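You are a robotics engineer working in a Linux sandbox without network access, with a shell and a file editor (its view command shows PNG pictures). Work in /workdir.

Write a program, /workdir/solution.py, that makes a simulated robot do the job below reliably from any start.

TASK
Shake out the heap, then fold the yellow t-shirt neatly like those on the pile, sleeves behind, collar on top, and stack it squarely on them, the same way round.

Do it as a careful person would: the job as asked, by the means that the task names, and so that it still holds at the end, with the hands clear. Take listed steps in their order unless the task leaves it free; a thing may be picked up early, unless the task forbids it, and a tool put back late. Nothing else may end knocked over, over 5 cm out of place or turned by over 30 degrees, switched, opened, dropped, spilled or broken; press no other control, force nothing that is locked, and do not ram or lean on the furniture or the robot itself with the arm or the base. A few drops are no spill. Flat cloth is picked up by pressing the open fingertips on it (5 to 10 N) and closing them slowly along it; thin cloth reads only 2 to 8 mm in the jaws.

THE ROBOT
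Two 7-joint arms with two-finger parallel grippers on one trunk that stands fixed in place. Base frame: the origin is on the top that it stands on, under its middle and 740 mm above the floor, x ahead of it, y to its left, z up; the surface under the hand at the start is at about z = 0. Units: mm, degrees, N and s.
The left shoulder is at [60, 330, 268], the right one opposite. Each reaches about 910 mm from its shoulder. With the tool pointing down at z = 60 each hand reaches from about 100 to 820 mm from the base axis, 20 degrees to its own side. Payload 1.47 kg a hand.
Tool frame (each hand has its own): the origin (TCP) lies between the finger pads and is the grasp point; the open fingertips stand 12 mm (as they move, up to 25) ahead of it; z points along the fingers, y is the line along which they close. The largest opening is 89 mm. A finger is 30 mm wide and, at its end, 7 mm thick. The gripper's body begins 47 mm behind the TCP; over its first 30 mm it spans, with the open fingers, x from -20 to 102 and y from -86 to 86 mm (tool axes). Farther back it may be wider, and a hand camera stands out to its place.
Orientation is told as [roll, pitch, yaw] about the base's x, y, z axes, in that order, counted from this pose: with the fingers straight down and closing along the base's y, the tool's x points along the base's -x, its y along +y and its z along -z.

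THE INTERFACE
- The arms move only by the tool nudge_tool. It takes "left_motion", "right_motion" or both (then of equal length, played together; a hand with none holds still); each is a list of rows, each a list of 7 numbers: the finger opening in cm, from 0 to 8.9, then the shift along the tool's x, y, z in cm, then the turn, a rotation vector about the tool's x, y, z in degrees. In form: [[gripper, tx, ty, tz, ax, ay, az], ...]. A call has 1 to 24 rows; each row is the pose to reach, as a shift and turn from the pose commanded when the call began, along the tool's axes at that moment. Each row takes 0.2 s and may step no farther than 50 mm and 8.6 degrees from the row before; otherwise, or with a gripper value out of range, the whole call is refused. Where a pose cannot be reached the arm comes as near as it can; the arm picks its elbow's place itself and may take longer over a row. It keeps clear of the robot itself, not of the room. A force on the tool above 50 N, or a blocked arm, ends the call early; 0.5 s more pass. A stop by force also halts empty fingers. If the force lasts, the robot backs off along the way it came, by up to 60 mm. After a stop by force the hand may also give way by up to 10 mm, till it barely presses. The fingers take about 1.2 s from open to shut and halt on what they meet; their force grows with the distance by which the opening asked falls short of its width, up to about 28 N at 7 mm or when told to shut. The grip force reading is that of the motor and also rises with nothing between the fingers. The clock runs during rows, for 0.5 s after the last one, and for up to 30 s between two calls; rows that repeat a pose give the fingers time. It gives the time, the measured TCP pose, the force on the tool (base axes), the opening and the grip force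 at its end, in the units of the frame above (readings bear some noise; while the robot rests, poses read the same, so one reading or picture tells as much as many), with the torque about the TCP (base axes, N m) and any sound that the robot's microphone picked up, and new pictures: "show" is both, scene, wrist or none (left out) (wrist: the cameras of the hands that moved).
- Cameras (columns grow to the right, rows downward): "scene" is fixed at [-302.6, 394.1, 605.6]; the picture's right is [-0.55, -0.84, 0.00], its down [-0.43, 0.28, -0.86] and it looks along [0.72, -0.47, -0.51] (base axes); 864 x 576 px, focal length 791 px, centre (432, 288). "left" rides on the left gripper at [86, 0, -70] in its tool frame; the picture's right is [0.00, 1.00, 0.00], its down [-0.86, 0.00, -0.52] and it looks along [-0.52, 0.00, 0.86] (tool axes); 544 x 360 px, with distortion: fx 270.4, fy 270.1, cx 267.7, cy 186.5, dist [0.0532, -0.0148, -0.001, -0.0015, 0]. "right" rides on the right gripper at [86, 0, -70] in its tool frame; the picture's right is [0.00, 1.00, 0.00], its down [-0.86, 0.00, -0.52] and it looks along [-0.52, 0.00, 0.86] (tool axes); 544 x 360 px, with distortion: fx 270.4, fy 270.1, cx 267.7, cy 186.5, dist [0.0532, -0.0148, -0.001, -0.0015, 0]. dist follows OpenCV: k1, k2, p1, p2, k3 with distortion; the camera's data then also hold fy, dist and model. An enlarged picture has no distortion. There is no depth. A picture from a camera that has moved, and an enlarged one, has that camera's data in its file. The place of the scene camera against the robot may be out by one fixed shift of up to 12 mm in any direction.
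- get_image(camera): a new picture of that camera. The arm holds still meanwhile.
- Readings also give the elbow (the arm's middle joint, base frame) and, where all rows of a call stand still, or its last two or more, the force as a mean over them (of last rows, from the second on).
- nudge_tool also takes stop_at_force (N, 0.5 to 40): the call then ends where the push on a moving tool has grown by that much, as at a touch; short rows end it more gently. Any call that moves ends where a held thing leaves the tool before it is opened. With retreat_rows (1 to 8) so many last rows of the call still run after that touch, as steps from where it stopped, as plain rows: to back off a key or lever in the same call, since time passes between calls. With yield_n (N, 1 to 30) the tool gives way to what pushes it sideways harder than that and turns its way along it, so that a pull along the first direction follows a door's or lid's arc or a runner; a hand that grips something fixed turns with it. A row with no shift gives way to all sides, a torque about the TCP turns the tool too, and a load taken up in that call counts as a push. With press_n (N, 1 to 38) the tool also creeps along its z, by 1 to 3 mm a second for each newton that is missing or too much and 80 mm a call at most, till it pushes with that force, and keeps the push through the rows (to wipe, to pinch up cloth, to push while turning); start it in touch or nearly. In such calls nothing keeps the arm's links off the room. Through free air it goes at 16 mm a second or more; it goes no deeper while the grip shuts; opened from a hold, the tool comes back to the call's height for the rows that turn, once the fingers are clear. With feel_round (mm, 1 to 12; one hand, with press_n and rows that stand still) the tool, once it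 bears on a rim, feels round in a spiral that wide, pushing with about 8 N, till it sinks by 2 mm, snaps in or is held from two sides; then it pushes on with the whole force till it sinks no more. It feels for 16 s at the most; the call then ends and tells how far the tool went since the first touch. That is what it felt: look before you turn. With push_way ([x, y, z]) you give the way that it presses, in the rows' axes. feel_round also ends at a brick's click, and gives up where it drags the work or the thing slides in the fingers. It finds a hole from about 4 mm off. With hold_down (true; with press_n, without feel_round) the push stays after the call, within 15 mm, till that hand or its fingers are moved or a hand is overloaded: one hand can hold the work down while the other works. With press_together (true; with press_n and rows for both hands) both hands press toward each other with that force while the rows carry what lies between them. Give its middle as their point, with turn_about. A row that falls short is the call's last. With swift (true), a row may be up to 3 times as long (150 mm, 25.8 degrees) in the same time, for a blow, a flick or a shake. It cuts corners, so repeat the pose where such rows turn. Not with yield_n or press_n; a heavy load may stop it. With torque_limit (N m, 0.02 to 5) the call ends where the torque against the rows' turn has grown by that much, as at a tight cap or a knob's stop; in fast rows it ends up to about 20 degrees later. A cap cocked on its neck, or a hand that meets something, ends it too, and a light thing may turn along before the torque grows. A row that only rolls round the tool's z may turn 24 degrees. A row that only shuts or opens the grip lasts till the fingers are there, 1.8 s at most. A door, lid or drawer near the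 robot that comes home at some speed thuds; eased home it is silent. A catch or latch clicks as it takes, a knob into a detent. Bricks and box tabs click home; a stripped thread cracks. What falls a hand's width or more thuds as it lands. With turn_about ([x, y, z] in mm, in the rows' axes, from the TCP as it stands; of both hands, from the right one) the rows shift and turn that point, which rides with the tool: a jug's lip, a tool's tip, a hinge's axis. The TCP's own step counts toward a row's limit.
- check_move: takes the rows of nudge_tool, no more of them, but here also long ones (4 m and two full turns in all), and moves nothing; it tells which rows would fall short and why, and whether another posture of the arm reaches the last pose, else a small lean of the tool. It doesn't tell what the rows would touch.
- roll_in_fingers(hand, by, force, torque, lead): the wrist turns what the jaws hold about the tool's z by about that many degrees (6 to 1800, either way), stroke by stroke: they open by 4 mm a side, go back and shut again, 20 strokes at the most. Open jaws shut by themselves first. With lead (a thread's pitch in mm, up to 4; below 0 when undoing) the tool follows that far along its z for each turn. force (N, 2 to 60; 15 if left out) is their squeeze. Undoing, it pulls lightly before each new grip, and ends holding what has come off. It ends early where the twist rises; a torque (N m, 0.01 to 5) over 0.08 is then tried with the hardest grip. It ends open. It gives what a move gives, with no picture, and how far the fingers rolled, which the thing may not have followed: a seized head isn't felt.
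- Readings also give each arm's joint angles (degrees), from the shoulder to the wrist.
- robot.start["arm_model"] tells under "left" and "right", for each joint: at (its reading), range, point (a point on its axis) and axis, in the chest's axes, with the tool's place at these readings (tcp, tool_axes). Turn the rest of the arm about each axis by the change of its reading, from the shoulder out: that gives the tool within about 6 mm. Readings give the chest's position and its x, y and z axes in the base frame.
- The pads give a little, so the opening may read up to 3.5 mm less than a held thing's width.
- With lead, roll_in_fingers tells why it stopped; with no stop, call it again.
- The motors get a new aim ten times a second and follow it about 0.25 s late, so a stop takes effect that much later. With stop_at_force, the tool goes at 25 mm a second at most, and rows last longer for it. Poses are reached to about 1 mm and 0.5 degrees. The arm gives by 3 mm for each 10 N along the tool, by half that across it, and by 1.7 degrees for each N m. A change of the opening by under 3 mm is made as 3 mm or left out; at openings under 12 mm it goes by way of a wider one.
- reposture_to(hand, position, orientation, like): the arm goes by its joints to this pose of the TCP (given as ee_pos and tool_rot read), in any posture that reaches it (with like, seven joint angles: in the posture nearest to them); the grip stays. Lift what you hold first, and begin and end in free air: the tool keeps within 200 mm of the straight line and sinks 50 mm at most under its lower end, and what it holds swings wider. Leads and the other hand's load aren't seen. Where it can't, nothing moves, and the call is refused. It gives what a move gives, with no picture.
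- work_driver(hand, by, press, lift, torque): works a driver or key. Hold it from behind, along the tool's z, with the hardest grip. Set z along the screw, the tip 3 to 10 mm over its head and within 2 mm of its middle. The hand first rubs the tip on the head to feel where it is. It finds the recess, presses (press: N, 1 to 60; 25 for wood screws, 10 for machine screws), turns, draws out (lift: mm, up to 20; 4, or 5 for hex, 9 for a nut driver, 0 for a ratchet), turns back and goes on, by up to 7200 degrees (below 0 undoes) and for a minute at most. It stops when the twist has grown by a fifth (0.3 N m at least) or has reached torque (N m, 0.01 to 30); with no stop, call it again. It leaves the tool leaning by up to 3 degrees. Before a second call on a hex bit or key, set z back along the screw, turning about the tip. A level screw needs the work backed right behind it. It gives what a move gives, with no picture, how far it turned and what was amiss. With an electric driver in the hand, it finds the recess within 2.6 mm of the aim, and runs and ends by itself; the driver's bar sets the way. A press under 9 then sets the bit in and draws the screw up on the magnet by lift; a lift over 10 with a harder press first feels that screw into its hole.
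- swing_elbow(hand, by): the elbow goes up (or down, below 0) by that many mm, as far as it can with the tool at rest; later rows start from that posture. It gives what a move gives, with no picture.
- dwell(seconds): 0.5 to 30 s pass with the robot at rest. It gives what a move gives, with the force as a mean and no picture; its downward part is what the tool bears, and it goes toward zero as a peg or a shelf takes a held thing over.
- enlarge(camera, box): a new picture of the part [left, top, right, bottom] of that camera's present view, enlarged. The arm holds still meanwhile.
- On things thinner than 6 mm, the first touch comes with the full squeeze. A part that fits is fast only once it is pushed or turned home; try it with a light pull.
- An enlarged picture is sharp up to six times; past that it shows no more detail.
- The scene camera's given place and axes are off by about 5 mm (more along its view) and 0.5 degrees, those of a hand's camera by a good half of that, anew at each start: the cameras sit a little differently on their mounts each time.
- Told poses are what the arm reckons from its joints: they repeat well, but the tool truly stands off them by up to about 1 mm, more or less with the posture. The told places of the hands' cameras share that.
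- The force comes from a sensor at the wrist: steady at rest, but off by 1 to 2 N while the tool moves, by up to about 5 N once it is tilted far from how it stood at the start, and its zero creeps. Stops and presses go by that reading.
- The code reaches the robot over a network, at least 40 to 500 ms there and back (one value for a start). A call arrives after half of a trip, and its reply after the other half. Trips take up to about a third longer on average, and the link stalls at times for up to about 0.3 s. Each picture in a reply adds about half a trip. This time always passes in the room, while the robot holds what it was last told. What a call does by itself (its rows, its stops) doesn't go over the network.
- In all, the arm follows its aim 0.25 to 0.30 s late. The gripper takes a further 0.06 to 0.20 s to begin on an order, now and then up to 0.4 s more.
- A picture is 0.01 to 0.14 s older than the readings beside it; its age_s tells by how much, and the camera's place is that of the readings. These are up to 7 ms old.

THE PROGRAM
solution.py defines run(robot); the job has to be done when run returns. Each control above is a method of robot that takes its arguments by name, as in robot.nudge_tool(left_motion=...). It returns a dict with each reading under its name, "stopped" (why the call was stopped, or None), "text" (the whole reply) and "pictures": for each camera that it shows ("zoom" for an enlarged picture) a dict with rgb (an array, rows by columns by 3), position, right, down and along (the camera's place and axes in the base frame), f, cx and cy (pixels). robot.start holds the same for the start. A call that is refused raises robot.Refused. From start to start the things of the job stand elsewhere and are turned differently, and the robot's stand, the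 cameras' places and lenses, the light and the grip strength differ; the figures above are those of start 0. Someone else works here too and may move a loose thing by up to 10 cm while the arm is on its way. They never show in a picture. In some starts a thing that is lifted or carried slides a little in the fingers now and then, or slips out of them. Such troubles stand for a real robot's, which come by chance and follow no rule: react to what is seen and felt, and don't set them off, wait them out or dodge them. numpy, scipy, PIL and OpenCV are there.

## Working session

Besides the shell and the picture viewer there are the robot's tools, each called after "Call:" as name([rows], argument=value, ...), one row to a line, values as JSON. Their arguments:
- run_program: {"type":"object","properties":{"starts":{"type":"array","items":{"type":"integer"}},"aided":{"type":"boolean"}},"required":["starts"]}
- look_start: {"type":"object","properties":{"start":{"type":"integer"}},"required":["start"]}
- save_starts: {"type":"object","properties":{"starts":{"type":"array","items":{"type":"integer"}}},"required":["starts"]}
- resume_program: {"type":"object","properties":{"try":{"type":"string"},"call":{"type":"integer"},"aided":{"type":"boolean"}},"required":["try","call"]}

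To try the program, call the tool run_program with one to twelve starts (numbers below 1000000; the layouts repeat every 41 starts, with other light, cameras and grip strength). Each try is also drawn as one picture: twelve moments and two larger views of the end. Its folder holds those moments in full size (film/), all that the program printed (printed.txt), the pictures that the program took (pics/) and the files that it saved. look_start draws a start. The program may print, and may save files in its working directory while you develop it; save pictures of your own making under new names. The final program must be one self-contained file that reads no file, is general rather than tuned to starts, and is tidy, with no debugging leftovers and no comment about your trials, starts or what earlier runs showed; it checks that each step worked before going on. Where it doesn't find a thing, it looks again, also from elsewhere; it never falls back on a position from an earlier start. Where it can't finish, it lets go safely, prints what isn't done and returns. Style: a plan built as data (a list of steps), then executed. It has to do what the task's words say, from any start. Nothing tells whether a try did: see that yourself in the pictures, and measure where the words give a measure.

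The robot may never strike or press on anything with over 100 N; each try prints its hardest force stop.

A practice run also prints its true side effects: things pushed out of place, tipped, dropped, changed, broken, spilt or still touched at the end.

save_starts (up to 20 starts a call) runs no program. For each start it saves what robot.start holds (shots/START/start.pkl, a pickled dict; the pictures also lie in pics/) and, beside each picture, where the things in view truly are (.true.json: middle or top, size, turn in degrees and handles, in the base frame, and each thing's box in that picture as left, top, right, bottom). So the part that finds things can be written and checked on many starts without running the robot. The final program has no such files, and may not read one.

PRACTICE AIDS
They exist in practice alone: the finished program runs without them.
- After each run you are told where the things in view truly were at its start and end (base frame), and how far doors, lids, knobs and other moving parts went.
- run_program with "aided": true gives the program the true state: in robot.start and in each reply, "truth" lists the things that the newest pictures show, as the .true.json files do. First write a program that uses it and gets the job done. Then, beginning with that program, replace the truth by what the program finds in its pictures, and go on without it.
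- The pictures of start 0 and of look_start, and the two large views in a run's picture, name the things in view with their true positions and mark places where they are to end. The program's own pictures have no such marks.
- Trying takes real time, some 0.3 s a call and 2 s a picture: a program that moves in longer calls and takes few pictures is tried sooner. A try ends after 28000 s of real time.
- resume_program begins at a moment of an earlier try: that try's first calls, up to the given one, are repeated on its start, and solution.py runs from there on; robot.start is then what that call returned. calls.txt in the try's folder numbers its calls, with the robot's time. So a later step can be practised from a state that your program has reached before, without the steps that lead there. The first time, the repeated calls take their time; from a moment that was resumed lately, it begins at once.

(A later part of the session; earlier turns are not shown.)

```bash
cd /workdir && ls && wc -l src/*.py dev/*.py && cat src/f_folder.py
```

```text
dev
old
pics
runs
shots
solution.py
src
start0
   280 src/a_arms.py
   102 src/b_vision.py
   110 src/c_shapes.py
   200 src/d_hands.py
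   227 src/e_pile.py
   242 src/f_folder.py
   304 src/g_job.py
    10 dev/aid1.py
    83 dev/base0.py
    12 dev/calib.py
    20 dev/calib2.py
    26 dev/calib3.py
    12 dev/chroma.py
    21 dev/corners.py
    19 dev/crumples.py
    84 dev/dbg.py
    32 dev/dbg2.py
   193 dev/e1.py
    61 dev/e2.py
   135 dev/e3.py
    59 dev/e4.py
    44 dev/e5.py
    71 dev/e6.py
    61 dev/e7.py
    35 dev/e_pinch.py
    23 dev/edges.py
     6 dev/edit.py
    16 dev/ends.py
    19 dev/faces.py
    10 dev/faces2.py
    52 dev/fake.py
    26 dev/faults.py
    36 dev/hem1.py
     8 dev/hem2.py
    19 dev/hem3.py
     9 dev/hemview.py
    36 dev/kin.py
    13 dev/lane.py
    27 dev/lateral.py
    11 dev/looks.py
    22 dev/off.py
     5 dev/only_pile.py
    35 dev/ortho.py
    11 dev/p1.py
     8 dev/pv.py
    11 dev/rgbview.py
    14 dev/roomview.py
    11 dev/seq.py
     9 dev/sheet.py
    53 dev/sim.py
    25 dev/skew.py
    29 dev/stacks.py
    24 dev/stage.py
    33 dev/stagemap.py
    14 dev/strips.py
     9 dev/sv.py
    10 dev/t1.py
    11 dev/t2.py
    21 dev/t3.py
    19 dev/t4.py
    32 dev/top.py
    14 dev/trial.py
     8 dev/v1.py
    12 dev/v2.py
    13 dev/v3.py
     1 dev/v4.py
    74 dev/v5.py
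    20 dev/walk.py
    14 dev/watch.py
    20 dev/why.py
    16 dev/x1.py
  3352 total


HANG_X = 310
SLEEVE_HANG, HEM_HANG = 410, 465

Flap = namedtuple("Flap", "edge crease landing")
Bite = namedtuple("Bite", "opening inset surface")
Lay = namedtuple("Lay", "start end high low lean")

SLEEVE_LAYS = {1: Lay((110, 0), (480, 0), 375, 33, 0), -1: Lay((530, 0), (180, 0), 375, 33, 0)}
CORNER_LAY = Lay((110, 0), (445, 0), 375, 33, 0)
HEM_LAYS = {1: Lay((145, 0), (522, 0), 440, 50, 20), -1: Lay((511, 0), (116, 0), 440, 50, 20)}
SIDE_BITE, END_BITE, SCOOP_BITE, SCOOP_LEAN = Bite(40, 12, 3), Bite(40, 42, 6), Bite(50, 22, 2), 45
LETTING_GO = [(2, 1, 14), (5, 2, 20), (8, 3, 26), (11, 4, 32), (14, 5, 36), (17, 6, 36), (32, 12, 36), (34, 35, 36),
              (27, 100, 36)]
CENTRING_PIVOT, CENTRING_TURN = 160, 0.12


def abreast(twists, middle, z, half, line=90, lean=(0, 0)):
    """Both hands holding the shirt, on a line that runs from the right one to the left one."""
    return {hand: eased(hand, Pose.at(np.add(middle, SIDE[hand] * half * heading(line)), z, twists[hand] + line, lean))
            for hand in HANDS}


def in_turn(*stations):
    return {hand: [station[hand] for station in stations] for hand in HANDS}


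def lowering(twists, lay, half, line=90):
    """The stations at which a hanging shirt is drawn out on the table, the wrists leaning back over it at the end."""
    run = np.subtract(lay.end, lay.start)
    back = -lay.lean * unit(run)
    return [abreast(twists, lay.start, lay.high + 15, half, line),
            *(abreast(twists, lay.start + 0.96 * share * run, lay.high + (lay.low + 9 - lay.high) * share, half, line,
                      back * max(2 * share - 1, 0)) for share in np.linspace(0, 1, 5)),
            abreast(twists, lay.end, lay.low, half, line, back)]


def carrying(hand, patch, packet, pile, elbow_bound):
    """One hand's way with the packet: scoop, rise, hang, a trial lay that shows the collar, the lay, and off."""
    side, out, half = SIDE[hand], packet.along, packet.width / 2 - 24
    turn = wrap(pile.angle - packet.angle, 0, 180)
    fold, end = packet.place(packet.length / 2), pile.place(PACKET_LENGTH / 2 - 26, 4)
    start = end - pile.along * (PACKET_LENGTH + 12)
    low, high = PILE_TOP + 16, PILE_TOP + PACKET_LENGTH

    def at(middle, z, turned=turn, lean=0, grip=0):
        ahead = heading(packet.angle + turned)
        xy, yaw = middle + side * (half + 3) * across(ahead), packet.angle + turned - 90
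        pose = touching(xy, z, yaw, lean * ahead + 5 * side * across(ahead), grip)
        return touching(xy, z, yaw, eased(hand, pose, elbow_bound=elbow_bound).lean, grip)

    opening, inset, surface = SCOOP_BITE
    under = patch.edge(packet.place(0, side * half), out) - out * (inset + opening / 2 * np.cos(np.radians(SCOOP_LEAN)))
    scoop = touching(under, surface, packet.angle - 90, SCOOP_LEAN * out + 5 * side * across(out), opening)
    rise = [at(fold - back * out, z, 0, lean) for back, z, lean in ((20, 45, SCOOP_LEAN), (40, 155, 30), (30, high + 30, 18))]
    lay = [at(start + (end - start) * share, low + (high - low) * (1 - share) * (1 + 0.3 * share))
           for share in np.linspace(0, 1, 7)]
    leave = [at(end + shift * pile.along, low + up, grip=grip) for shift, up, grip in LETTING_GO]
    return [scoop, *rise, at(start, high + 30), *lay[:4], at(end - 58 * pile.along, low + 105), *lay, *leave]


def swung(ways, pivot, angle):
    """The ways turned about an upright axis."""
    turn = Frame((0, 0), angle).place
    return {hand: [pose.but(xy=pivot + turn(*(pose.xy - pivot)), lean=turn(*pose.lean), yaw=pose.yaw + angle) for pose in way]
            for hand, way in ways.items()}


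class Folder(Mover):
    """Shakes, lays, folds and carries the shirt with both hands."""

    def lifting(self, spots, closing, opening, slide=(0, 0)):
        """The stations of a pinch at these spots and just above it, and the hands' turn against their line."""
        pinches = {hand: self.pinch_pose(hand, spots[hand], closing, opening) for hand in HANDS}
        lifted = {hand: eased(hand, pose.but(xy=pose.xy + slide, z=110, grip=0)) for hand, pose in pinches.items()}
        line = wrap(angle_of(spots["left"] - spots["right"]), 90)
        return [pinches, lifted], {hand: pose.yaw - line for hand, pose in pinches.items()}

    def hang(self, spots, closing, opening, z, half, slide=(0, 0)):
        """Lifts the shirt by two spots till it hangs freely between the hands; returns their turn against their line."""
        stations, twists = self.lifting(spots, closing, opening, slide)
        ways = self.approach([in_turn(*stations, abreast(twists, (HANG_X, 0), z, half))])
        self.pinch({hand: way[0] for hand, way in ways.items()}, opening, slide)
        self.move({hand: way[1:] for hand, way in ways.items()})
        self.check_hold(HANDS)
        return {hand: way[-1].yaw - 90 for hand, way in ways.items()}

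    def shake_and_lay(self, twists, z, half, lay):
        """Shakes the hanging shirt and draws it out on the table."""
        hold = dict(self.pose)
        strokes = [(30, -50), (-30, 30), (30, -50), (-30, 30), (0, 0), (0, 0)]
        self.move({hand: [hold[hand].but(x=HANG_X + ahead, y=SIDE[hand] * half, z=z + up) for ahead, up in strokes]
                   for hand in HANDS}, step=140, swift=True)
        run = unit(np.subtract(lay.end, lay.start))
        options = [in_turn(*lowering(twists, lay._replace(start=lay.start + cut * run), half)) for cut in range(0, 200, 30)]
        if self.room(options[0]) < AMPLE_ROOM:
            for hand in HANDS:
                self.raise_elbow(hand)
        ways = next((ways for ways in options if self.room(ways) > 0), None)
        if ways is None:
            raise Setback("no room to lay the shirt out")
        self.move(ways, step=35)
        self.check_hold(HANDS)
        self.release()

    def shake_by_sleeves(self, patch, tips, lay):
        """Hangs the shirt taut between these tips, shakes it and lays it down."""
        span = tips["left"] - tips["right"]
        spots = {hand: patch.inward(tips[hand], 24) for hand in HANDS}
        twists = self.hang(spots, across(span), 44, SLEEVE_HANG, max(125, np.linalg.norm(span) / 2 - 35))
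        self.play(self.divide(in_turn(abreast(twists, (HANG_X, 0), SLEEVE_HANG, 270)), 10, 7), stop_at_force=2)
        half = (self.pose["left"].y - self.pose["right"].y) / 2 - 5
        self.shake_and_lay(twists, SLEEVE_HANG, half, lay)

    def shake_by_hem(self, patch, direction):
        """Hangs the shirt by its hem, which lies in that direction along x, and lays it flat with the hem there again."""
        toward = np.array([direction, 0.0])
        corners = hem_corners(patch, toward)
        hem = unit(corners["left"] - corners["right"])
        inward = across(hem) * -np.sign(across(hem) @ toward)
        spots = {hand: patch.edge(corners[hand] - 22 * SIDE[hand] * hem + 60 * inward, -inward) + 15 * inward
                 for hand in HANDS}
        half = np.linalg.norm(spots["left"] - spots["right"]) / 2
        twists = self.hang(spots, inward, 40, HEM_HANG, half, slide=20 * inward)
        self.shake_and_lay(twists, HEM_HANG, half + 2, HEM_LAYS[direction])

    def turn_by_sleeves(self, patch, tips):
        """Lays the shirt down a quarter turn round; returns where each hand has left its sleeve."""
        spots = {hand: patch.inward(tips[hand], 24) for hand in HANDS}
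        stations, twists = self.lifting(spots, across(tips["left"] - tips["right"]), 44)
        plans = []
        for side in (1, -1):
            lay = Lay((HANG_X + 10, -150 * side), (HANG_X, 100 * side), 340, 33, 0)
            plans.append(in_turn(*stations, abreast(twists, (HANG_X + 10, 0), 370, 165),
                                 abreast(twists, (HANG_X + 10, -75 * side), 370, 165, 90 + 45 * side),
                                 *lowering(twists, lay, 165, 90 + 90 * side)))
        ways = self.approach(plans)
        self.pinch({hand: way[0] for hand, way in ways.items()}, 44)
        self.move({hand: way[1:] for hand, way in ways.items()}, step=35)
        self.check_hold(HANDS)
        self.release()
        return {hand: way[-1].xy for hand, way in ways.items()}

    def drag(self, spots, shift):
        """Draws the cloth along the table under the fingertips, which unrolls its trailing edge."""
        opening = 30
        ends = [{hand: self.pinch_pose(hand, spots[hand] + shift, heading(SIDE[hand] * line), opening) for hand in HANDS}
                for line in (90, 45, 135, 0)]
        ways = self.approach([{hand: [pose.but(xy=pose.xy - shift), pose] for hand, pose in poses.items()} for poses in ends])
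        self.press({hand: way[0] for hand, way in ways.items()}, [(share * shift, opening) for share in np.linspace(0, 1, 7)])
        self.release(opening)

    def fold(self, flaps, way, bite, draw=0):
        """Pinches two places on an edge, draws the cloth back that far and carries them that way over their creases."""
        opening, inset, surface = bite
        sweep = 35
        slide = way * opening / 2

        def arc(hand, flap, splay):
            spot = flap.edge + inset * way
            first = self.pinch_pose(hand, spot, way, opening, surface)
            poses = [touching(spot, surface, first.yaw, first.lean + splay, opening)]
            radius = (flap.crease - spot - slide) @ way
            for share in np.linspace(0, 1, 7):
                xy = spot + slide + way * (radius * (1 - np.cos(np.pi * share)) - draw)
                z = surface + share * (flap.landing - surface) + (0.8 * radius + 6) * np.sin(np.pi * share)
                poses.append(touching(xy, z, first.yaw, eased(hand, touching(xy, z, first.yaw, splay)).lean))
            return poses + [self.hover(hand, poses[-1].but(xy=poses[-1].xy + sweep * way, grip=36))]

        apart = across(way) * np.sign(across(way) @ (flaps[0].edge - flaps[1].edge))
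        orders = sorted((HANDS, HANDS[::-1]), key=lambda hands: -SIDE[hands[0]] * (apart[1] - apart[0] * way[1]))
        ways = self.approach([{hand: arc(hand, flap, sign * splay * apart) for hand, flap, sign in zip(hands, flaps, (1, -1))}
                              for hands in orders for splay in (0, 12)])
        self.pinch({hand: poses[0] for hand, poses in ways.items()}, opening, slide)
        self.move({hand: poses[1 if draw else 2:-1] for hand, poses in ways.items()}, step=25)
        self.check_hold(HANDS)
        self.release(36, sweep * way)

    def carry(self, patch, packet, pile):
        """Scoops up the packet by its fold, lets it hang and lays it on the pile, the fold coming down last."""
        plans = [{hand: carrying(hand, patch, packet, pile, bound) for hand in HANDS}
                 for bound in (ELBOW_BOUND - 38, ELBOW_BOUND)]
        scoop, rise, hang, trial, lay, leave = staged(self.approach(plans, breaks=[4]), [1, 4, 5, 10, 17])
        outside = {hand: pose.but(xy=pose.xy + (SCOOP_BITE.inset + 12) * packet.along) for hand, [pose] in scoop.items()}
        self.move({hand: [pose.raised(60), pose.raised(20), pose] for hand, pose in outside.items()})
        self.move(scoop, step=10)
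        self.move({hand: [pose.but(grip=0)] for hand, pose in self.pose.items()})
        self.check_hold(HANDS)
        self.move(rise, step=25)
        for hand in HANDS:
            self.raise_elbow(hand)
        self.lower(hang, trial, show="wrist")
        angle = CENTRING_TURN * self.collar_offset(pile)
        centred = [swung(ways, pile.place(CENTRING_PIVOT), angle) for ways in (hang, lay, leave)]
        if self.room(*centred) > 0:
            hang, lay, leave = centred
        self.lower(hang, lay)
        self.move(leave, step=20)

    def lower(self, hang, ways, **options):
        """Lets the packet hang still, then follows the ways down."""
        self.check_hold(HANDS)
        self.move({hand: poses * 6 for hand, poses in hang.items()}, step=25)
        self.move(ways, step=25, **options)
        self.check_hold(HANDS)

    def collar_offset(self, pile):
        """How far to the left of the pile's middle the collar of the half-laid packet lies; 0 if it does not show."""
        grid = Grid(*(pile.middle[:, None] + [-170, 170]), 1.5)
        view = TopView([Photo(self.reply["pictures"][hand]) for hand in HANDS], grid, PILE_TOP + 13)
        darkness, _, offset = front_neckline(view, Frame(pile.middle, pile.angle), (-84, -24), 44)
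        return offset if darkness > 0.025 else 0

    def gather(self, spot, side):
        """Lifts the cloth at this spot with one hand and draws it out across the bench, coming from that side."""
        hand = "left" if spot[1] > 0 else "right"
        self.stand_aside(OTHER[hand])
        plans = []
        for closing in heading(np.arange(0, 180, 45)).T:
            pinch = self.pinch_pose(hand, spot, closing, 44)
            places = [(*spot, 200), (HANG_X, 0, 450), (420, 110 * side, 400), (220, -30 * side, 50)]
            plans.append({hand: [pinch, *(eased(hand, Pose(*place, pinch.yaw, 0, 0, 0)) for place in places)]})
        way = self.approach(plans)[hand]
        self.play(self.divide({hand: way[:1]}, 10, 7), stop_at_force=3)
        self.pinch({hand: self.pose[hand]}, 44)
        self.move({hand: way[1:]}, step=35)
        self.check_hold([hand])
        self.release()

    def let_go(self):
        """Puts down over the table whatever the hands hold, opens them and lifts them."""
        holding = [hand for hand in HANDS if not self.pose[hand].grip]
        shift = np.array([HANG_X, 0]) - np.mean([pose.xy for pose in self.pose.values()], axis=0)
        over = {hand: eased(hand, pose.but(xy=pose.xy + shift, lean=(0, 0))) for hand, pose in self.pose.items()}
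        stages = [lambda: {hand: [pose.but(grip=max(pose.grip, 45))] for hand, pose in self.pose.items()},
                  lambda: {hand: [eased(hand, pose.but(z=max(pose.z, 160)))] for hand, pose in self.pose.items()}]
        if any(self.pose[hand].z > 110 for hand in holding):
            stages.insert(0, lambda: {hand: [pose, eased(hand, pose.but(z=60))] for hand, pose in over.items()})
        for stage in stages:
            with suppress(Setback, self.robot.Refused):
                self.move(stage())
```

```bash
cd /workdir && cat src/g_job.py src/e_pile.py
```

```text
BENCH = Grid((20, 620), (-390, 390), 1.5)
ROOM = Grid((-150, 620), (-800, 800), 4)
LOOKOUTS = ((330, 110), (260, 200), (400, 280))
BARE_PILE_AREA = 35000
STAGE_SLACK, HOME_SLACK = (45, 25, 9), (24, 24, 12)
NEAREST_X, HALF_FOLD_X = 90, 320
MOST_PUSHES, MOST_SETBACKS = 6, 20


def lookout(hand, place=LOOKOUTS[0]):
    return Pose.at((place[0], SIDE[hand] * place[1]), 440, 0, (26, 0), OPEN)


def by_hands(tips):
    return dict(zip(HANDS, sorted(tips, key=lambda tip: -tip[1])))


class Job:
    """The steps of the job, and the checks that tell whether each has worked."""

    def __init__(self, robot):
        self.hands = Folder(robot)
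        self.shirt = self.frame = self.packet = self.stack = None
        self.pile = self.pile_hand = self.home = self.lane = None
        self.hem_side, self.last_corner, self.broken_shakes, self.flaw_allowed = -1, None, 0, 1.0

    def photos(self, place):
        hands = self.hands
        for hand in HANDS:
            if abs(hands.pose[hand].y) > 350 or abs(hands.joints(hand)[0] - SHOULDER_TURN) > 110:
                hands.swing(hand, lookout(hand), hands.upright(hand, lookout(hand), SHOULDER_TURN))
        hands.go_to({hand: lookout(hand, place) for hand in HANDS}, show="wrist")
        photos = [Photo(hands.reply["pictures"][hand]) for hand in HANDS]
        hands.square_elbows()
        return photos

    def look(self, z=3):
        """Finds the shirt on the table, from other places too if need be; it stays None if there is none."""
        self.shirt = None
        for place in LOOKOUTS:
            view = TopView(self.photos(place), BENCH, z)
            view.cloth &= ~BENCH.fill(self.pile.outline(25))
            patches = [Patch(view, mask) for mask in view.patches(12000)]
            if patches:
                self.shirt = min(patches, key=lambda patch: abs(patch.middle[1]))
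                return
        raise Setback("the shirt is not to be seen")

    def pile_patch(self, place, z):
        """The pile from straight above, from a second and a third place if it does not show whole."""
        for shift in ((0, 0), (50, 30), (-40, -30)):
            view = self.hands.view_from_above(self.pile_hand, place + shift, z)
            patch = min((Patch(view, mask) for mask in view.patches(15000)), default=None,
                        key=lambda patch: np.linalg.norm(patch.middle - place))
            if patch and patch.area > 30000 and np.linalg.norm(patch.middle - place) < 70:
                return patch
            place = patch.middle if patch else place
        raise Setback("the pile is not to be seen")

    def look_at_pile(self):
        patch = self.pile_patch(self.pile.middle, STACK_TOP if self.stack else PILE_TOP)
        block = block_around(patch, self.pile.angle)
        self.pile = (block.moved_like(self.stack.block, self.stack.pile) if self.stack else block)._replace(**PILE_SIZE)

    def find_pile(self):
        for place in LOOKOUTS:
            view = TopView(self.photos(place), ROOM, PILE_TOP)
            middles = [ROOM.places(mask).mean(0) for mask in view.patches(8000)]
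            if len(middles) > 1:
                middle = max(middles, key=lambda middle: abs(middle[1]))
                self.pile_hand = "left" if middle[1] > 0 else "right"
                patch = self.pile_patch(middle, PILE_TOP)
                block = block_around(patch)
                near, far = collar_lines(patch, block)
                self.pile = block._replace(angle=block.angle + 180 * (far > near), **PILE_SIZE)
                self.lane = table_end(patch) - 55
                return

    def pile_is_known(self):
        return self.pile is not None

    @property
    def collar_side(self):
        """The end along x at which the collar of the open shirt has to lie, to end up like the pile's."""
        return 1 if self.pile.along[0] > 0 else -1

    def shake_out(self):
        """Shakes the shirt by its farthest tips; where that has not opened it, by the corners that hung lowest."""
        self.look()
        ends, lay = self.shirt.far_ends(), SLEEVE_LAYS[1]
        if self.lies_flat(slack=14):
            ends = list(self.sleeve_tips().values())
        elif self.last_corner is not None:
            ends = self.shirt.tip(self.last_corner - self.shirt.middle, self.last_corner), self.shirt.tip((-1, 0))
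            lay = CORNER_LAY
        self.last_corner, self.broken_shakes = None, self.broken_shakes + 1
        self.hands.shake_by_sleeves(self.shirt, by_hands(ends), lay)
        self.last_corner = self.hands.pose["left" if ends[1][1] > ends[0][1] else "right"].xy
        self.hem_side, self.broken_shakes = -1, 0
        self.look()

    def hem_shows(self):
        corners = hem_corners(self.shirt, np.array([self.hem_side, 0.0]))
        return self.shirt.area > 72000 and 265 < np.linalg.norm(corners["left"] - corners["right"]) < 350

    def spread(self):
        """Hangs the shirt by its hem and lays it flat; a far hem is then unrolled by drawing the shirt near."""
        self.last_corner = None
        self.hands.shake_by_hem(self.shirt, self.hem_side)
        self.look()
        near = self.shirt.tip((-1, 0))[0]
        spots = [(near + 55, self.shirt.middle[1] + side * 105) for side in (1, -1)]
        if self.hem_side > 0 and near > NEAREST_X + 15 and self.shirt.depth(spots).min() > 5:
            self.hands.drag(by_hands(np.array(spots)), np.array([NEAREST_X - near, 0]))
            self.look()

    def lies_flat(self, folded_sides=(), slack=7):
        angles = [90 + 90 * self.collar_side] if folded_sides else range(0, 360, 45)
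        frame, misses = fit_outline(self.shirt, folded_sides, angles)
        if misses.mean() > slack or misses.max() > 4.5 * slack:
            return False
        self.frame = frame
        return True

    def sleeve_tips(self):
        return by_hands(self.shirt.tip(side * self.frame.side, self.frame.place(130, side * 200)) for side in (1, -1))

    def shows_front(self):
        return front_neckline(self.shirt.view, self.frame, (58, 84), 10)[0] > 0.018

    def askew(self):
        """By how much the open shirt is turned from the way that it has to lie."""
        return abs(wrap(self.frame.angle - 90 - 90 * self.collar_side))

    def turn(self):
        """Lays the open shirt smooth and face down, with its collar at the right end."""
        if self.lies_turned():
            return
        face_up, askew, tips = self.shows_front(), self.askew(), self.sleeve_tips()
        if face_up == (askew < 90):
            left_at = self.hands.turn_by_sleeves(self.shirt, tips)
            self.look()
            tips = {OTHER[hand]: self.shirt.tip(left_at[hand] - left_at[OTHER[hand]], left_at[hand]) for hand in HANDS}
        if face_up or askew > 30:
            self.hands.shake_by_sleeves(self.shirt, tips, SLEEVE_LAYS[self.collar_side])
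            self.look()
        self.hem_side = -self.collar_side
        if self.hem_shows():
            self.spread()

    def lies_turned(self):
        return self.lies_flat(slack=4.6) and self.askew() < 12 and not self.shows_front()

    def fold_side(self, side, sleeve_landing):
        frame = centred_on_collar(self.shirt, self.frame)
        outward = side * frame.side
        sleeve = np.clip(frame.local(self.shirt.tip(outward, frame.place(130, side * 200)))[0], 90, 150) - 15
        flaps = [Flap(self.shirt.edge(frame.place(u), outward), frame.place(u, side * (PACKET_HALF_WIDTH + bend)), landing)
                 for u, bend, landing in ((sleeve, 11, sleeve_landing), (SHIRT_LENGTH - 28, 3, 14))]
        self.hands.fold(flaps, -outward, SIDE_BITE)
        self.look(8)

    def fold_in_half(self):
        """Folds the far end over onto the near one, so that the collar's half has the packet's length."""
        frame = self.frame
        way = frame.along * self.collar_side
        crease = frame.place(frame.local(self.shirt.tip(-frame.along))[0] + PACKET_LENGTH + 21)
        flaps = [Flap(self.shirt.edge(frame.place(200, v), -way), crease, 26) for v in (70, -70)]
        self.hands.fold(flaps, way, END_BITE, np.clip(HALF_FOLD_X - crease[0], 0, 65))
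        self.look(22)

    def is_packet(self):
        packet = self.packet = block_around(self.shirt, 0)
        return (160 < packet.length < 255 and abs(packet.width - 2 * PACKET_HALF_WIDTH) < 22
                and self.shirt.area > 0.82 * packet.length * packet.width)

    def stage(self):
        side = SIDE[self.pile_hand]
        return self.pile._replace(middle=np.multiply(STAGE, [1, side]), angle=wrap(3 * side, self.pile.angle, 180))

    def push_pile(self, goal, slack):
        """Pushes the pile toward a goal, looking after each push, till it is there or no push would help."""
        for _ in range(MOST_PUSHES):
            trip = Trip(goal, slack, max(self.lane, self.home.middle[0] + 15), not self.stack)
            end = self.pile.off(goal, slack) > 1 and self.hands.push(self.pile_hand, self.pile, trip)
            if not end:
                return
            self.pile = end
            self.look_at_pile()

    def push_pile_near(self):
        self.look_at_pile()
        self.home = self.home or self.pile
        self.push_pile(self.stage(), STAGE_SLACK)

    def both_are_ready(self):
        return self.pile.off(self.stage(), STAGE_SLACK) < NEAR_ENOUGH and self.is_packet()

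    def stack_packet(self):
        self.look(22)
        if not self.is_packet():
            raise Setback("the packet has come undone")
        self.hands.carry(self.shirt, self.packet, self.pile)
        self.look_at_stack()

    def look_at_stack(self):
        patch = self.pile_patch(self.pile.middle, STACK_TOP)
        stack = Stack(block_around(patch, self.pile.angle), self.pile, stack_flaw(patch, self.pile))
        self.stack = None if patch.area < BARE_PILE_AREA and stack.flaw < 1 else stack

    def is_stacked(self):
        return self.stack is not None and self.stack.flaw < self.flaw_allowed

    def push_pile_back(self):
        self.look_at_pile()
        self.push_pile(self.home, HOME_SLACK)

    def pile_is_home(self):
        return self.home is None or self.pile.off(self.home, HOME_SLACK) < NEAR_ENOUGH

    def survey(self):
        """Looks for the shirt on the table, and else on the pile."""
        with suppress(Setback, self.hands.robot.Refused):
            if not self.is_stacked():
                self.look(8)
        with suppress(Setback, self.hands.robot.Refused):
            if not (self.shirt or self.stack or self.pile_is_home()):
                self.look_at_stack()

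    def gather(self):
        """Takes the shirt up wherever it lies, from the pile too, and lays it across the bench."""
        spot = self.shirt.places[self.shirt.depth(self.shirt.places).argmax()] if self.shirt else self.pile.middle
        self.flaw_allowed += 0.15 * (self.stack is not None)
        self.stack, self.last_corner, self.broken_shakes = None, None, 0
        self.hands.gather(spot, -SIDE[self.pile_hand])
        self.look()

    def lies_clear(self):
        return self.pile.gap_to(self.shirt.rim.T).min() > 35


Step = namedtuple("Step", "name action check")

PUSH_NEAR = Step("push the pile near", Job.push_pile_near, Job.both_are_ready)
PUT_BACK = Step("push the pile back", Job.push_pile_back, Job.pile_is_home)
GATHER = Step("gather the shirt up", Job.gather, Job.lies_clear)
FOLD = [
    Step("shake out the heap", Job.shake_out, Job.hem_shows),
    Step("spread the shirt", Job.spread, Job.lies_flat),
    Step("turn it face down", Job.turn, Job.lies_turned),
    Step("fold one side in", partial(Job.fold_side, side=1, sleeve_landing=16), partial(Job.lies_flat, folded_sides=(1,))),
    Step("fold the other side in", partial(Job.fold_side, side=-1, sleeve_landing=28),
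         partial(Job.lies_flat, folded_sides=(1, -1))),
    Step("fold it in half", Job.fold_in_half, Job.is_packet),
    PUSH_NEAR,
    Step("stack the shirt", Job.stack_packet, Job.is_stacked),
]
PLAN = [Step("find the pile", Job.find_pile, Job.pile_is_known), *FOLD, PUT_BACK]


def attempt(job, step):
    """Does a step and tells whether it has worked; if not, the hands are left empty."""
    try:
        step.action(job)
        if step.check(job):
            return True
        print(f"{step.name}: it has not come out right")
    except (Setback, job.hands.robot.Refused) as setback:
        print(f"{step.name}: {setback}")
        job.hands.let_go()
    return False


def steps_left(job, failed, stuck):
    """The plan from here on, by a fresh look at how far the job has come; when stuck, the folding begins anew."""
    if not job.pile_is_known():
        return PLAN
    job.survey()
    if job.is_stacked():
        return [PUT_BACK]
    tried = FOLD[:FOLD.index(failed) + 1] if job.shirt and failed in FOLD and not stuck else []
    done = max((number for number, step in enumerate(tried, 1) if step.check(job)), default=0)
    if PUSH_NEAR in FOLD[done + 1:] and not job.pile_is_home():
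        in_the_way = not job.lies_clear() if job.shirt else job.stack
        return [*([GATHER] if in_the_way else []), PUT_BACK, *PLAN[1:]]
    if job.shirt and job.broken_shakes > 1:
        return [GATHER, *PLAN[1:]]
    return PLAN[1 + done:]


def run(robot):
    job, steps, failures = Job(robot), PLAN, [None]
    while steps and len(failures) <= MOST_SETBACKS:
        if attempt(job, steps[0]):
            steps = steps[1:]
        else:
            failures.append(steps[0])
            steps = steps_left(job, steps[0], failures[-1] is failures[-2])
    if job.pile_is_home() or attempt(job, PUT_BACK):
        steps = [step for step in steps if step is not PUT_BACK]
    for step in steps:
        print("Not done:", step.name)


PILE_TOP, STACK_TOP, PILE_SIZE = 42, 62, {"length": 217, "width": 176}


class Block(namedtuple("Block", "middle angle length width")):
    """A folded shirt from above, or arrays of its poses with x and y first; the angle points from collar to fold."""

    @property
    def along(self):
        return heading(self.angle)

    def place(self, u, v=0.0):
        return Frame(self.middle, self.angle).place(u, v)

    def stop(self, index):
        return self._replace(middle=self.middle[:, index], angle=self.angle[index])

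    def behind(self, face, gap=0):
        """Where the fingers stand that push it in this direction, counted from its own."""
        return self.middle - heading(self.angle + face) * ((self.width if face % 180 else self.length) / 2 + 15 + gap)

    def outline(self, margin):
        return self.place((self.length / 2 + margin) * np.array([1, 1, -1, -1]), (self.width / 2 + margin) * np.array([1, -1, -1, 1]))

    def gap_to(self, place):
        (x, y), (cos, sin) = (place[0] - self.middle[0], place[1] - self.middle[1]), self.along
        return np.hypot(np.maximum(np.abs(x * cos + y * sin) - self.length / 2, 0),
                        np.maximum(np.abs(y * cos - x * sin) - self.width / 2, 0))

    def off(self, other, slack):
        """How far it is from the other block, in units of the slack in x, in y and in angle."""
        errors = np.stack([*(self.middle.T - other.middle).T, wrap(self.angle - other.angle)], axis=-1)
        return np.linalg.norm(errors / slack, axis=-1)

    def moved_like(self, before, after):
        """This block, shifted and turned as the one is against the other."""
        shift = Frame(before.middle, before.angle).local(after.middle)
        return self._replace(middle=self.place(*shift), angle=self.angle + wrap(after.angle - before.angle))


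Stack = namedtuple("Stack", "block pile flaw")


def block_around(patch, angle_near=None):
    """The rectangle that a folded shirt fills, squared to its straight edges."""
    (x, y), sizes, angle = cv2.minAreaRect(patch.rim.astype(np.float32))
    angle = angle + 90 * (sizes[1] > sizes[0]) if angle_near is None else wrap(angle, angle_near, 90)
    middle = np.array([x, y])
    for _ in range(2):
        frame = Frame(middle, angle)
        stations = np.linspace(-65, 65, 14)
        sides = [[side * frame.local(patch.edge(frame.place(u), side * frame.side))[1] for u in stations] for side in (1, -1)]
        left, right = (np.polyfit(stations, side, 1) for side in sides)
        u = frame.local(patch.rim)[0]
        middle = frame.place((u.max() + u.min()) / 2, (left[1] - right[1]) / 2)
        angle += np.degrees(left[0] - right[0]) / 2
    return Block(middle, angle, np.ptp(u), left[1] + right[1])


def collar_lines(patch, block):
    """How strong the lines are in the middle of the collar's end, and of the other end."""
    u, v = Frame(block.middle, block.angle).local(patch.places)
    lines = patch.view.creases()[patch.mask]
    inner = (patch.depth(patch.places) > 12) & (np.abs(v) < 55)
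    return [lines[inner & (end * u > block.length / 2 - 75)].std() for end in (-1, 1)]


def stack_flaw(patch, pile):
    """The worst of the top shirt's overhang, its collar's offset and its wrinkles, as a share of what is allowed."""
    frame = Frame(pile.middle, pile.angle)
    darkness, u, v = front_neckline(patch.view, frame, (-82, -10), 50)
    body = (patch.depth(patch.places) > 20) & (frame.local(patch.places)[0] > u + 18)
    wrinkles = np.percentile(np.abs(patch.view.creases(3)[patch.mask][body]), 98) if body.any() else 1
    return max(pile.gap_to(patch.rim.T).max() / 23, abs(u + 52) / 22, abs(v) / 21, 2 - darkness / 0.03, wrinkles / 0.085)


def table_end(patch):
    """How far ahead the wooden top reaches beside the bench, on the side of this pile."""
    view = patch.view
    top = (view.seen & (view.green < 0.07)) | (patch.depth_map > -12)
    across_lane = np.sign(patch.middle[1]) * np.linspace(440, 530, 10)
    return next((x for x in range(int(patch.middle[0]), 480, 5)
                 if view.grid.sample(top, [(x, y) for y in across_lane]).mean() < 0.6), 480)


FOOT_CLEARANCE, UPRIGHT_REACH, WRIST_SHIFT = 100, 226, 4.6
BENCH_HALF_WIDTH, STAGE = 375, (355, 250)
PIVOT_LEAD, MOST_SLIP, MOST_CURVE = 35, 7, 0.3
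MOST_SIDE_LEAN, BACK_LEAN, RUN_UP = 9, 4, 25
NEAR_ENOUGH = 1.5

Trip = namedtuple("Trip", "goal slack lane bare")


def pushed(block, face, length, slip, first_curve, last_curve):
    """The block's poses under steady two-finger pushes, one push for each of the values.

    A point a little ahead of its middle can be steered like a car, with a little slip to the side.
    """
    share = np.linspace(0, 1, 11)[:, None]
    angles = block.angle + length * share * (first_curve + (last_curve - first_curve) * share / 2)
    steps = heading((angles[1:] + angles[:-1]) / 2 + face + slip) * length / 10
    leads = PIVOT_LEAD * heading(angles + face)
    gone = np.pad(np.cumsum(steps, 1), ((0, 0), (1, 0), (0, 0)))
    return block._replace(middle=block.middle.reshape(2, 1, -1) + leads[:, :1] + gone - leads, angle=angles)


def cramping(block, face, foot, bare, gap):
    """How much too near its foot the pushing arm's wrist is, and how much a lean to the left would help that."""
    out = block.behind(face, gap + (not bare) * BACK_LEAN * WRIST_SHIFT) - foot
    reach = np.linalg.norm(out, axis=0)
    return UPRIGHT_REACH - reach, (across(heading(block.angle + face)) * out).sum(0) / reach


def first_pushes(hand, block, trip):
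    """The face and the poses of the first push of each good way to the goal in one or two pushes, the best first.

    Beside the bench the pile's middle stays behind the lane's x; a bare pile is not pushed from the bench's middle.
    """
    goal, slack, lane, bare = trip
    foot = SHOULDER[hand][:, None, None]
    clearance = min(FOOT_CLEARANCE, block.gap_to(SHOULDER[hand]), goal.gap_to(SHOULDER[hand]))

    def miss(end):
        off = end.off(goal, slack)
        return 20 * off + 50 * np.maximum(off - 0.5, 0)

    def paths(values, faces):
        start = block
        for face, part in zip(faces, values.reshape(len(faces), 4, -1)):
            path = pushed(start, face, *part)
            start = path.stop(-1)
            yield face, path, part

    def cost(values, faces):
        total = 0
        for face, path, (length, slip, *curves) in paths(values, faces):
            (x, y), (cramp, sideways) = path.middle, cramping(path, face, foot, bare, RUN_UP * np.eye(11, 1))
            faults = [2 * (clearance - path.gap_to(foot)), 0.15 * (cramp + 10),
                      2 * (cramp - WRIST_SHIFT * MOST_SIDE_LEAN * np.abs(sideways)),
                      10 * (path.behind(face, 165)[0] - WORKPLACE_X[1]), x - max(block.middle[0], goal.middle[0] + 22, STAGE[0] + 30),
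                      np.minimum(x - lane, np.abs(y) - BENCH_HALF_WIDTH), STAGE[1] - 15 - np.abs(y),
                      bare * (190 - np.abs(path.behind(face)[1]))]
            effort = 8 + length * (0.02 + 0.0005 * slip**2 + 0.4 * np.square(curves).sum(0))
            total += np.maximum(faults, 0).sum((0, 1)) + effort
        return total + miss(path.stop(-1))

    limits = [(15, 500), (-MOST_SLIP, MOST_SLIP), (-MOST_CURVE, MOST_CURVE), (-MOST_CURVE, MOST_CURVE)]
    turns = [()] if block.off(goal, slack) < NEAR_ENOUGH else [(), (90,), (-90,)]
    fits = []
    for faces in (face + np.array([0, *turn]) for face in (0, 90, 180, 270) for turn in turns):
        fit = optimize.differential_evolution(cost, limits * len(faces), args=(faces,), popsize=20, maxiter=120, tol=0.02,
                                              seed=0, polish=False, vectorized=True, updating="deferred")
        face, path, _ = next(paths(fit.x, faces))
        fits.append((fit.fun, face, [block._replace(middle=middle, angle=angle)
                                     for middle, angle in zip(path.middle[..., 0].T, path.angle[:, 0])]))
    fits.sort(key=lambda fit: fit[0])
    return [(face, path) for total, face, path in fits if total < min(fits[0][0] + 50, miss(block))]


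def drawn_up(hand, pose):
    """A pose above this one, with the wrist leant away from the arm's foot when it is near to it, but not backward."""
    out = pose.xy - SHOULDER[hand]
    return pose.raised(140).but(lean=np.maximum(unit(out), [0, -1]) * np.clip((360 - np.linalg.norm(out)) / 5, 0, 28))


class Mover(Hands):
    """Looks at the pile and slides it over the table with one hand."""

    def swing_over(self, hand, ways):
        """Swings the hand to the start of the roomiest of these ways, and returns that way; None if all are too tight."""
        rated = []
        for way in ways:
            joints = self.upright(hand, way[0])
            room = self.room({hand: way}, postures={hand: (way[0], joints)})
            rated.append((min(room, self.swing_room(hand, joints), AMPLE_ROOM), way, joints))
            if rated[-1][0] == AMPLE_ROOM:
                break
        room, way, joints = max(rated, key=lambda option: option[0], default=(0, None, None))
        if room <= 0:
            return None
        self.swing(hand, way[0], joints)
        return way

    def stand_aside(self, hand):
        aside = Pose.at((400, 300 * SIDE[hand]), 400, 25 * SIDE[hand], (10, 0), OPEN)
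        if np.linalg.norm(self.pose[hand].place - aside.place) > 20:
            self.go_to({hand: aside})

    def view_from_above(self, hand, place, z):
        """A top view of what lies at that place and height, without the bench's middle."""
        self.stand_aside(OTHER[hand])
        bearing = angle_of(place - SHOULDER[hand])
        yaws = [bearing + SIDE[hand] * turn for turn in (25, 55, 85, 335, 305)]
        if not self.swing_over(hand, [[Pose.at(place + 44 * heading(yaw), 400, yaw, 28 * heading(yaw), OPEN)] for yaw in yaws]):
            raise Setback("no free way to look at the pile")
        self.move({hand: [self.pose[hand].but(grip=OPEN)]}, show="wrist")
        grid = Grid(place[0] + np.array([-330, 330]), np.sort(SIDE[hand] * np.array([120, abs(place[1]) + 330])), 1.5)
        return TopView([Photo(self.reply["pictures"][hand])], grid, z)

    def stroke(self, hand, face, path, bare):
        """The ways of a hand that pushes a block through these poses; its camera may pass over a bare pile."""
        def side_lean(stop, gap=0):
            cramp, sideways = cramping(stop, face, SHOULDER[hand], bare, gap)
            return np.sign(sideways) * np.clip(cramp / WRIST_SHIFT / max(abs(sideways), 0.3), 0, MOST_SIDE_LEAN)

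        opening = np.interp(max(abs(side_lean(stop)) for stop in path), [3, MOST_SIDE_LEAN], [OPEN, 60])

        def behind(stop, gap=0):
            ahead = heading(stop.angle + face)
            lean = side_lean(stop, gap) * across(ahead) - (not bare) * BACK_LEAN * ahead
            return touching(stop.behind(face, gap), 2, stop.angle + face, lean, opening)

        first, last = behind(path[0], RUN_UP), behind(path[-1], 20)
        way = [drawn_up(hand, first), first, *map(behind, path), last, drawn_up(hand, last)]
        return wound(hand, way, 180 if bare else 360)

    def push(self, hand, block, trip):
        """Slides the block toward the goal with the open fingertips; returns where it should be, None if no push helps."""
        for face, path in first_pushes(hand, block, trip):
            way = self.swing_over(hand, self.stroke(hand, face, path, trip.bare))
            if way and self.reachable({hand: way[1:]}):
                self.move({hand: way[1:2]})
                self.move({hand: way[2:]}, step=28)
                return path[-1]
        return None
```

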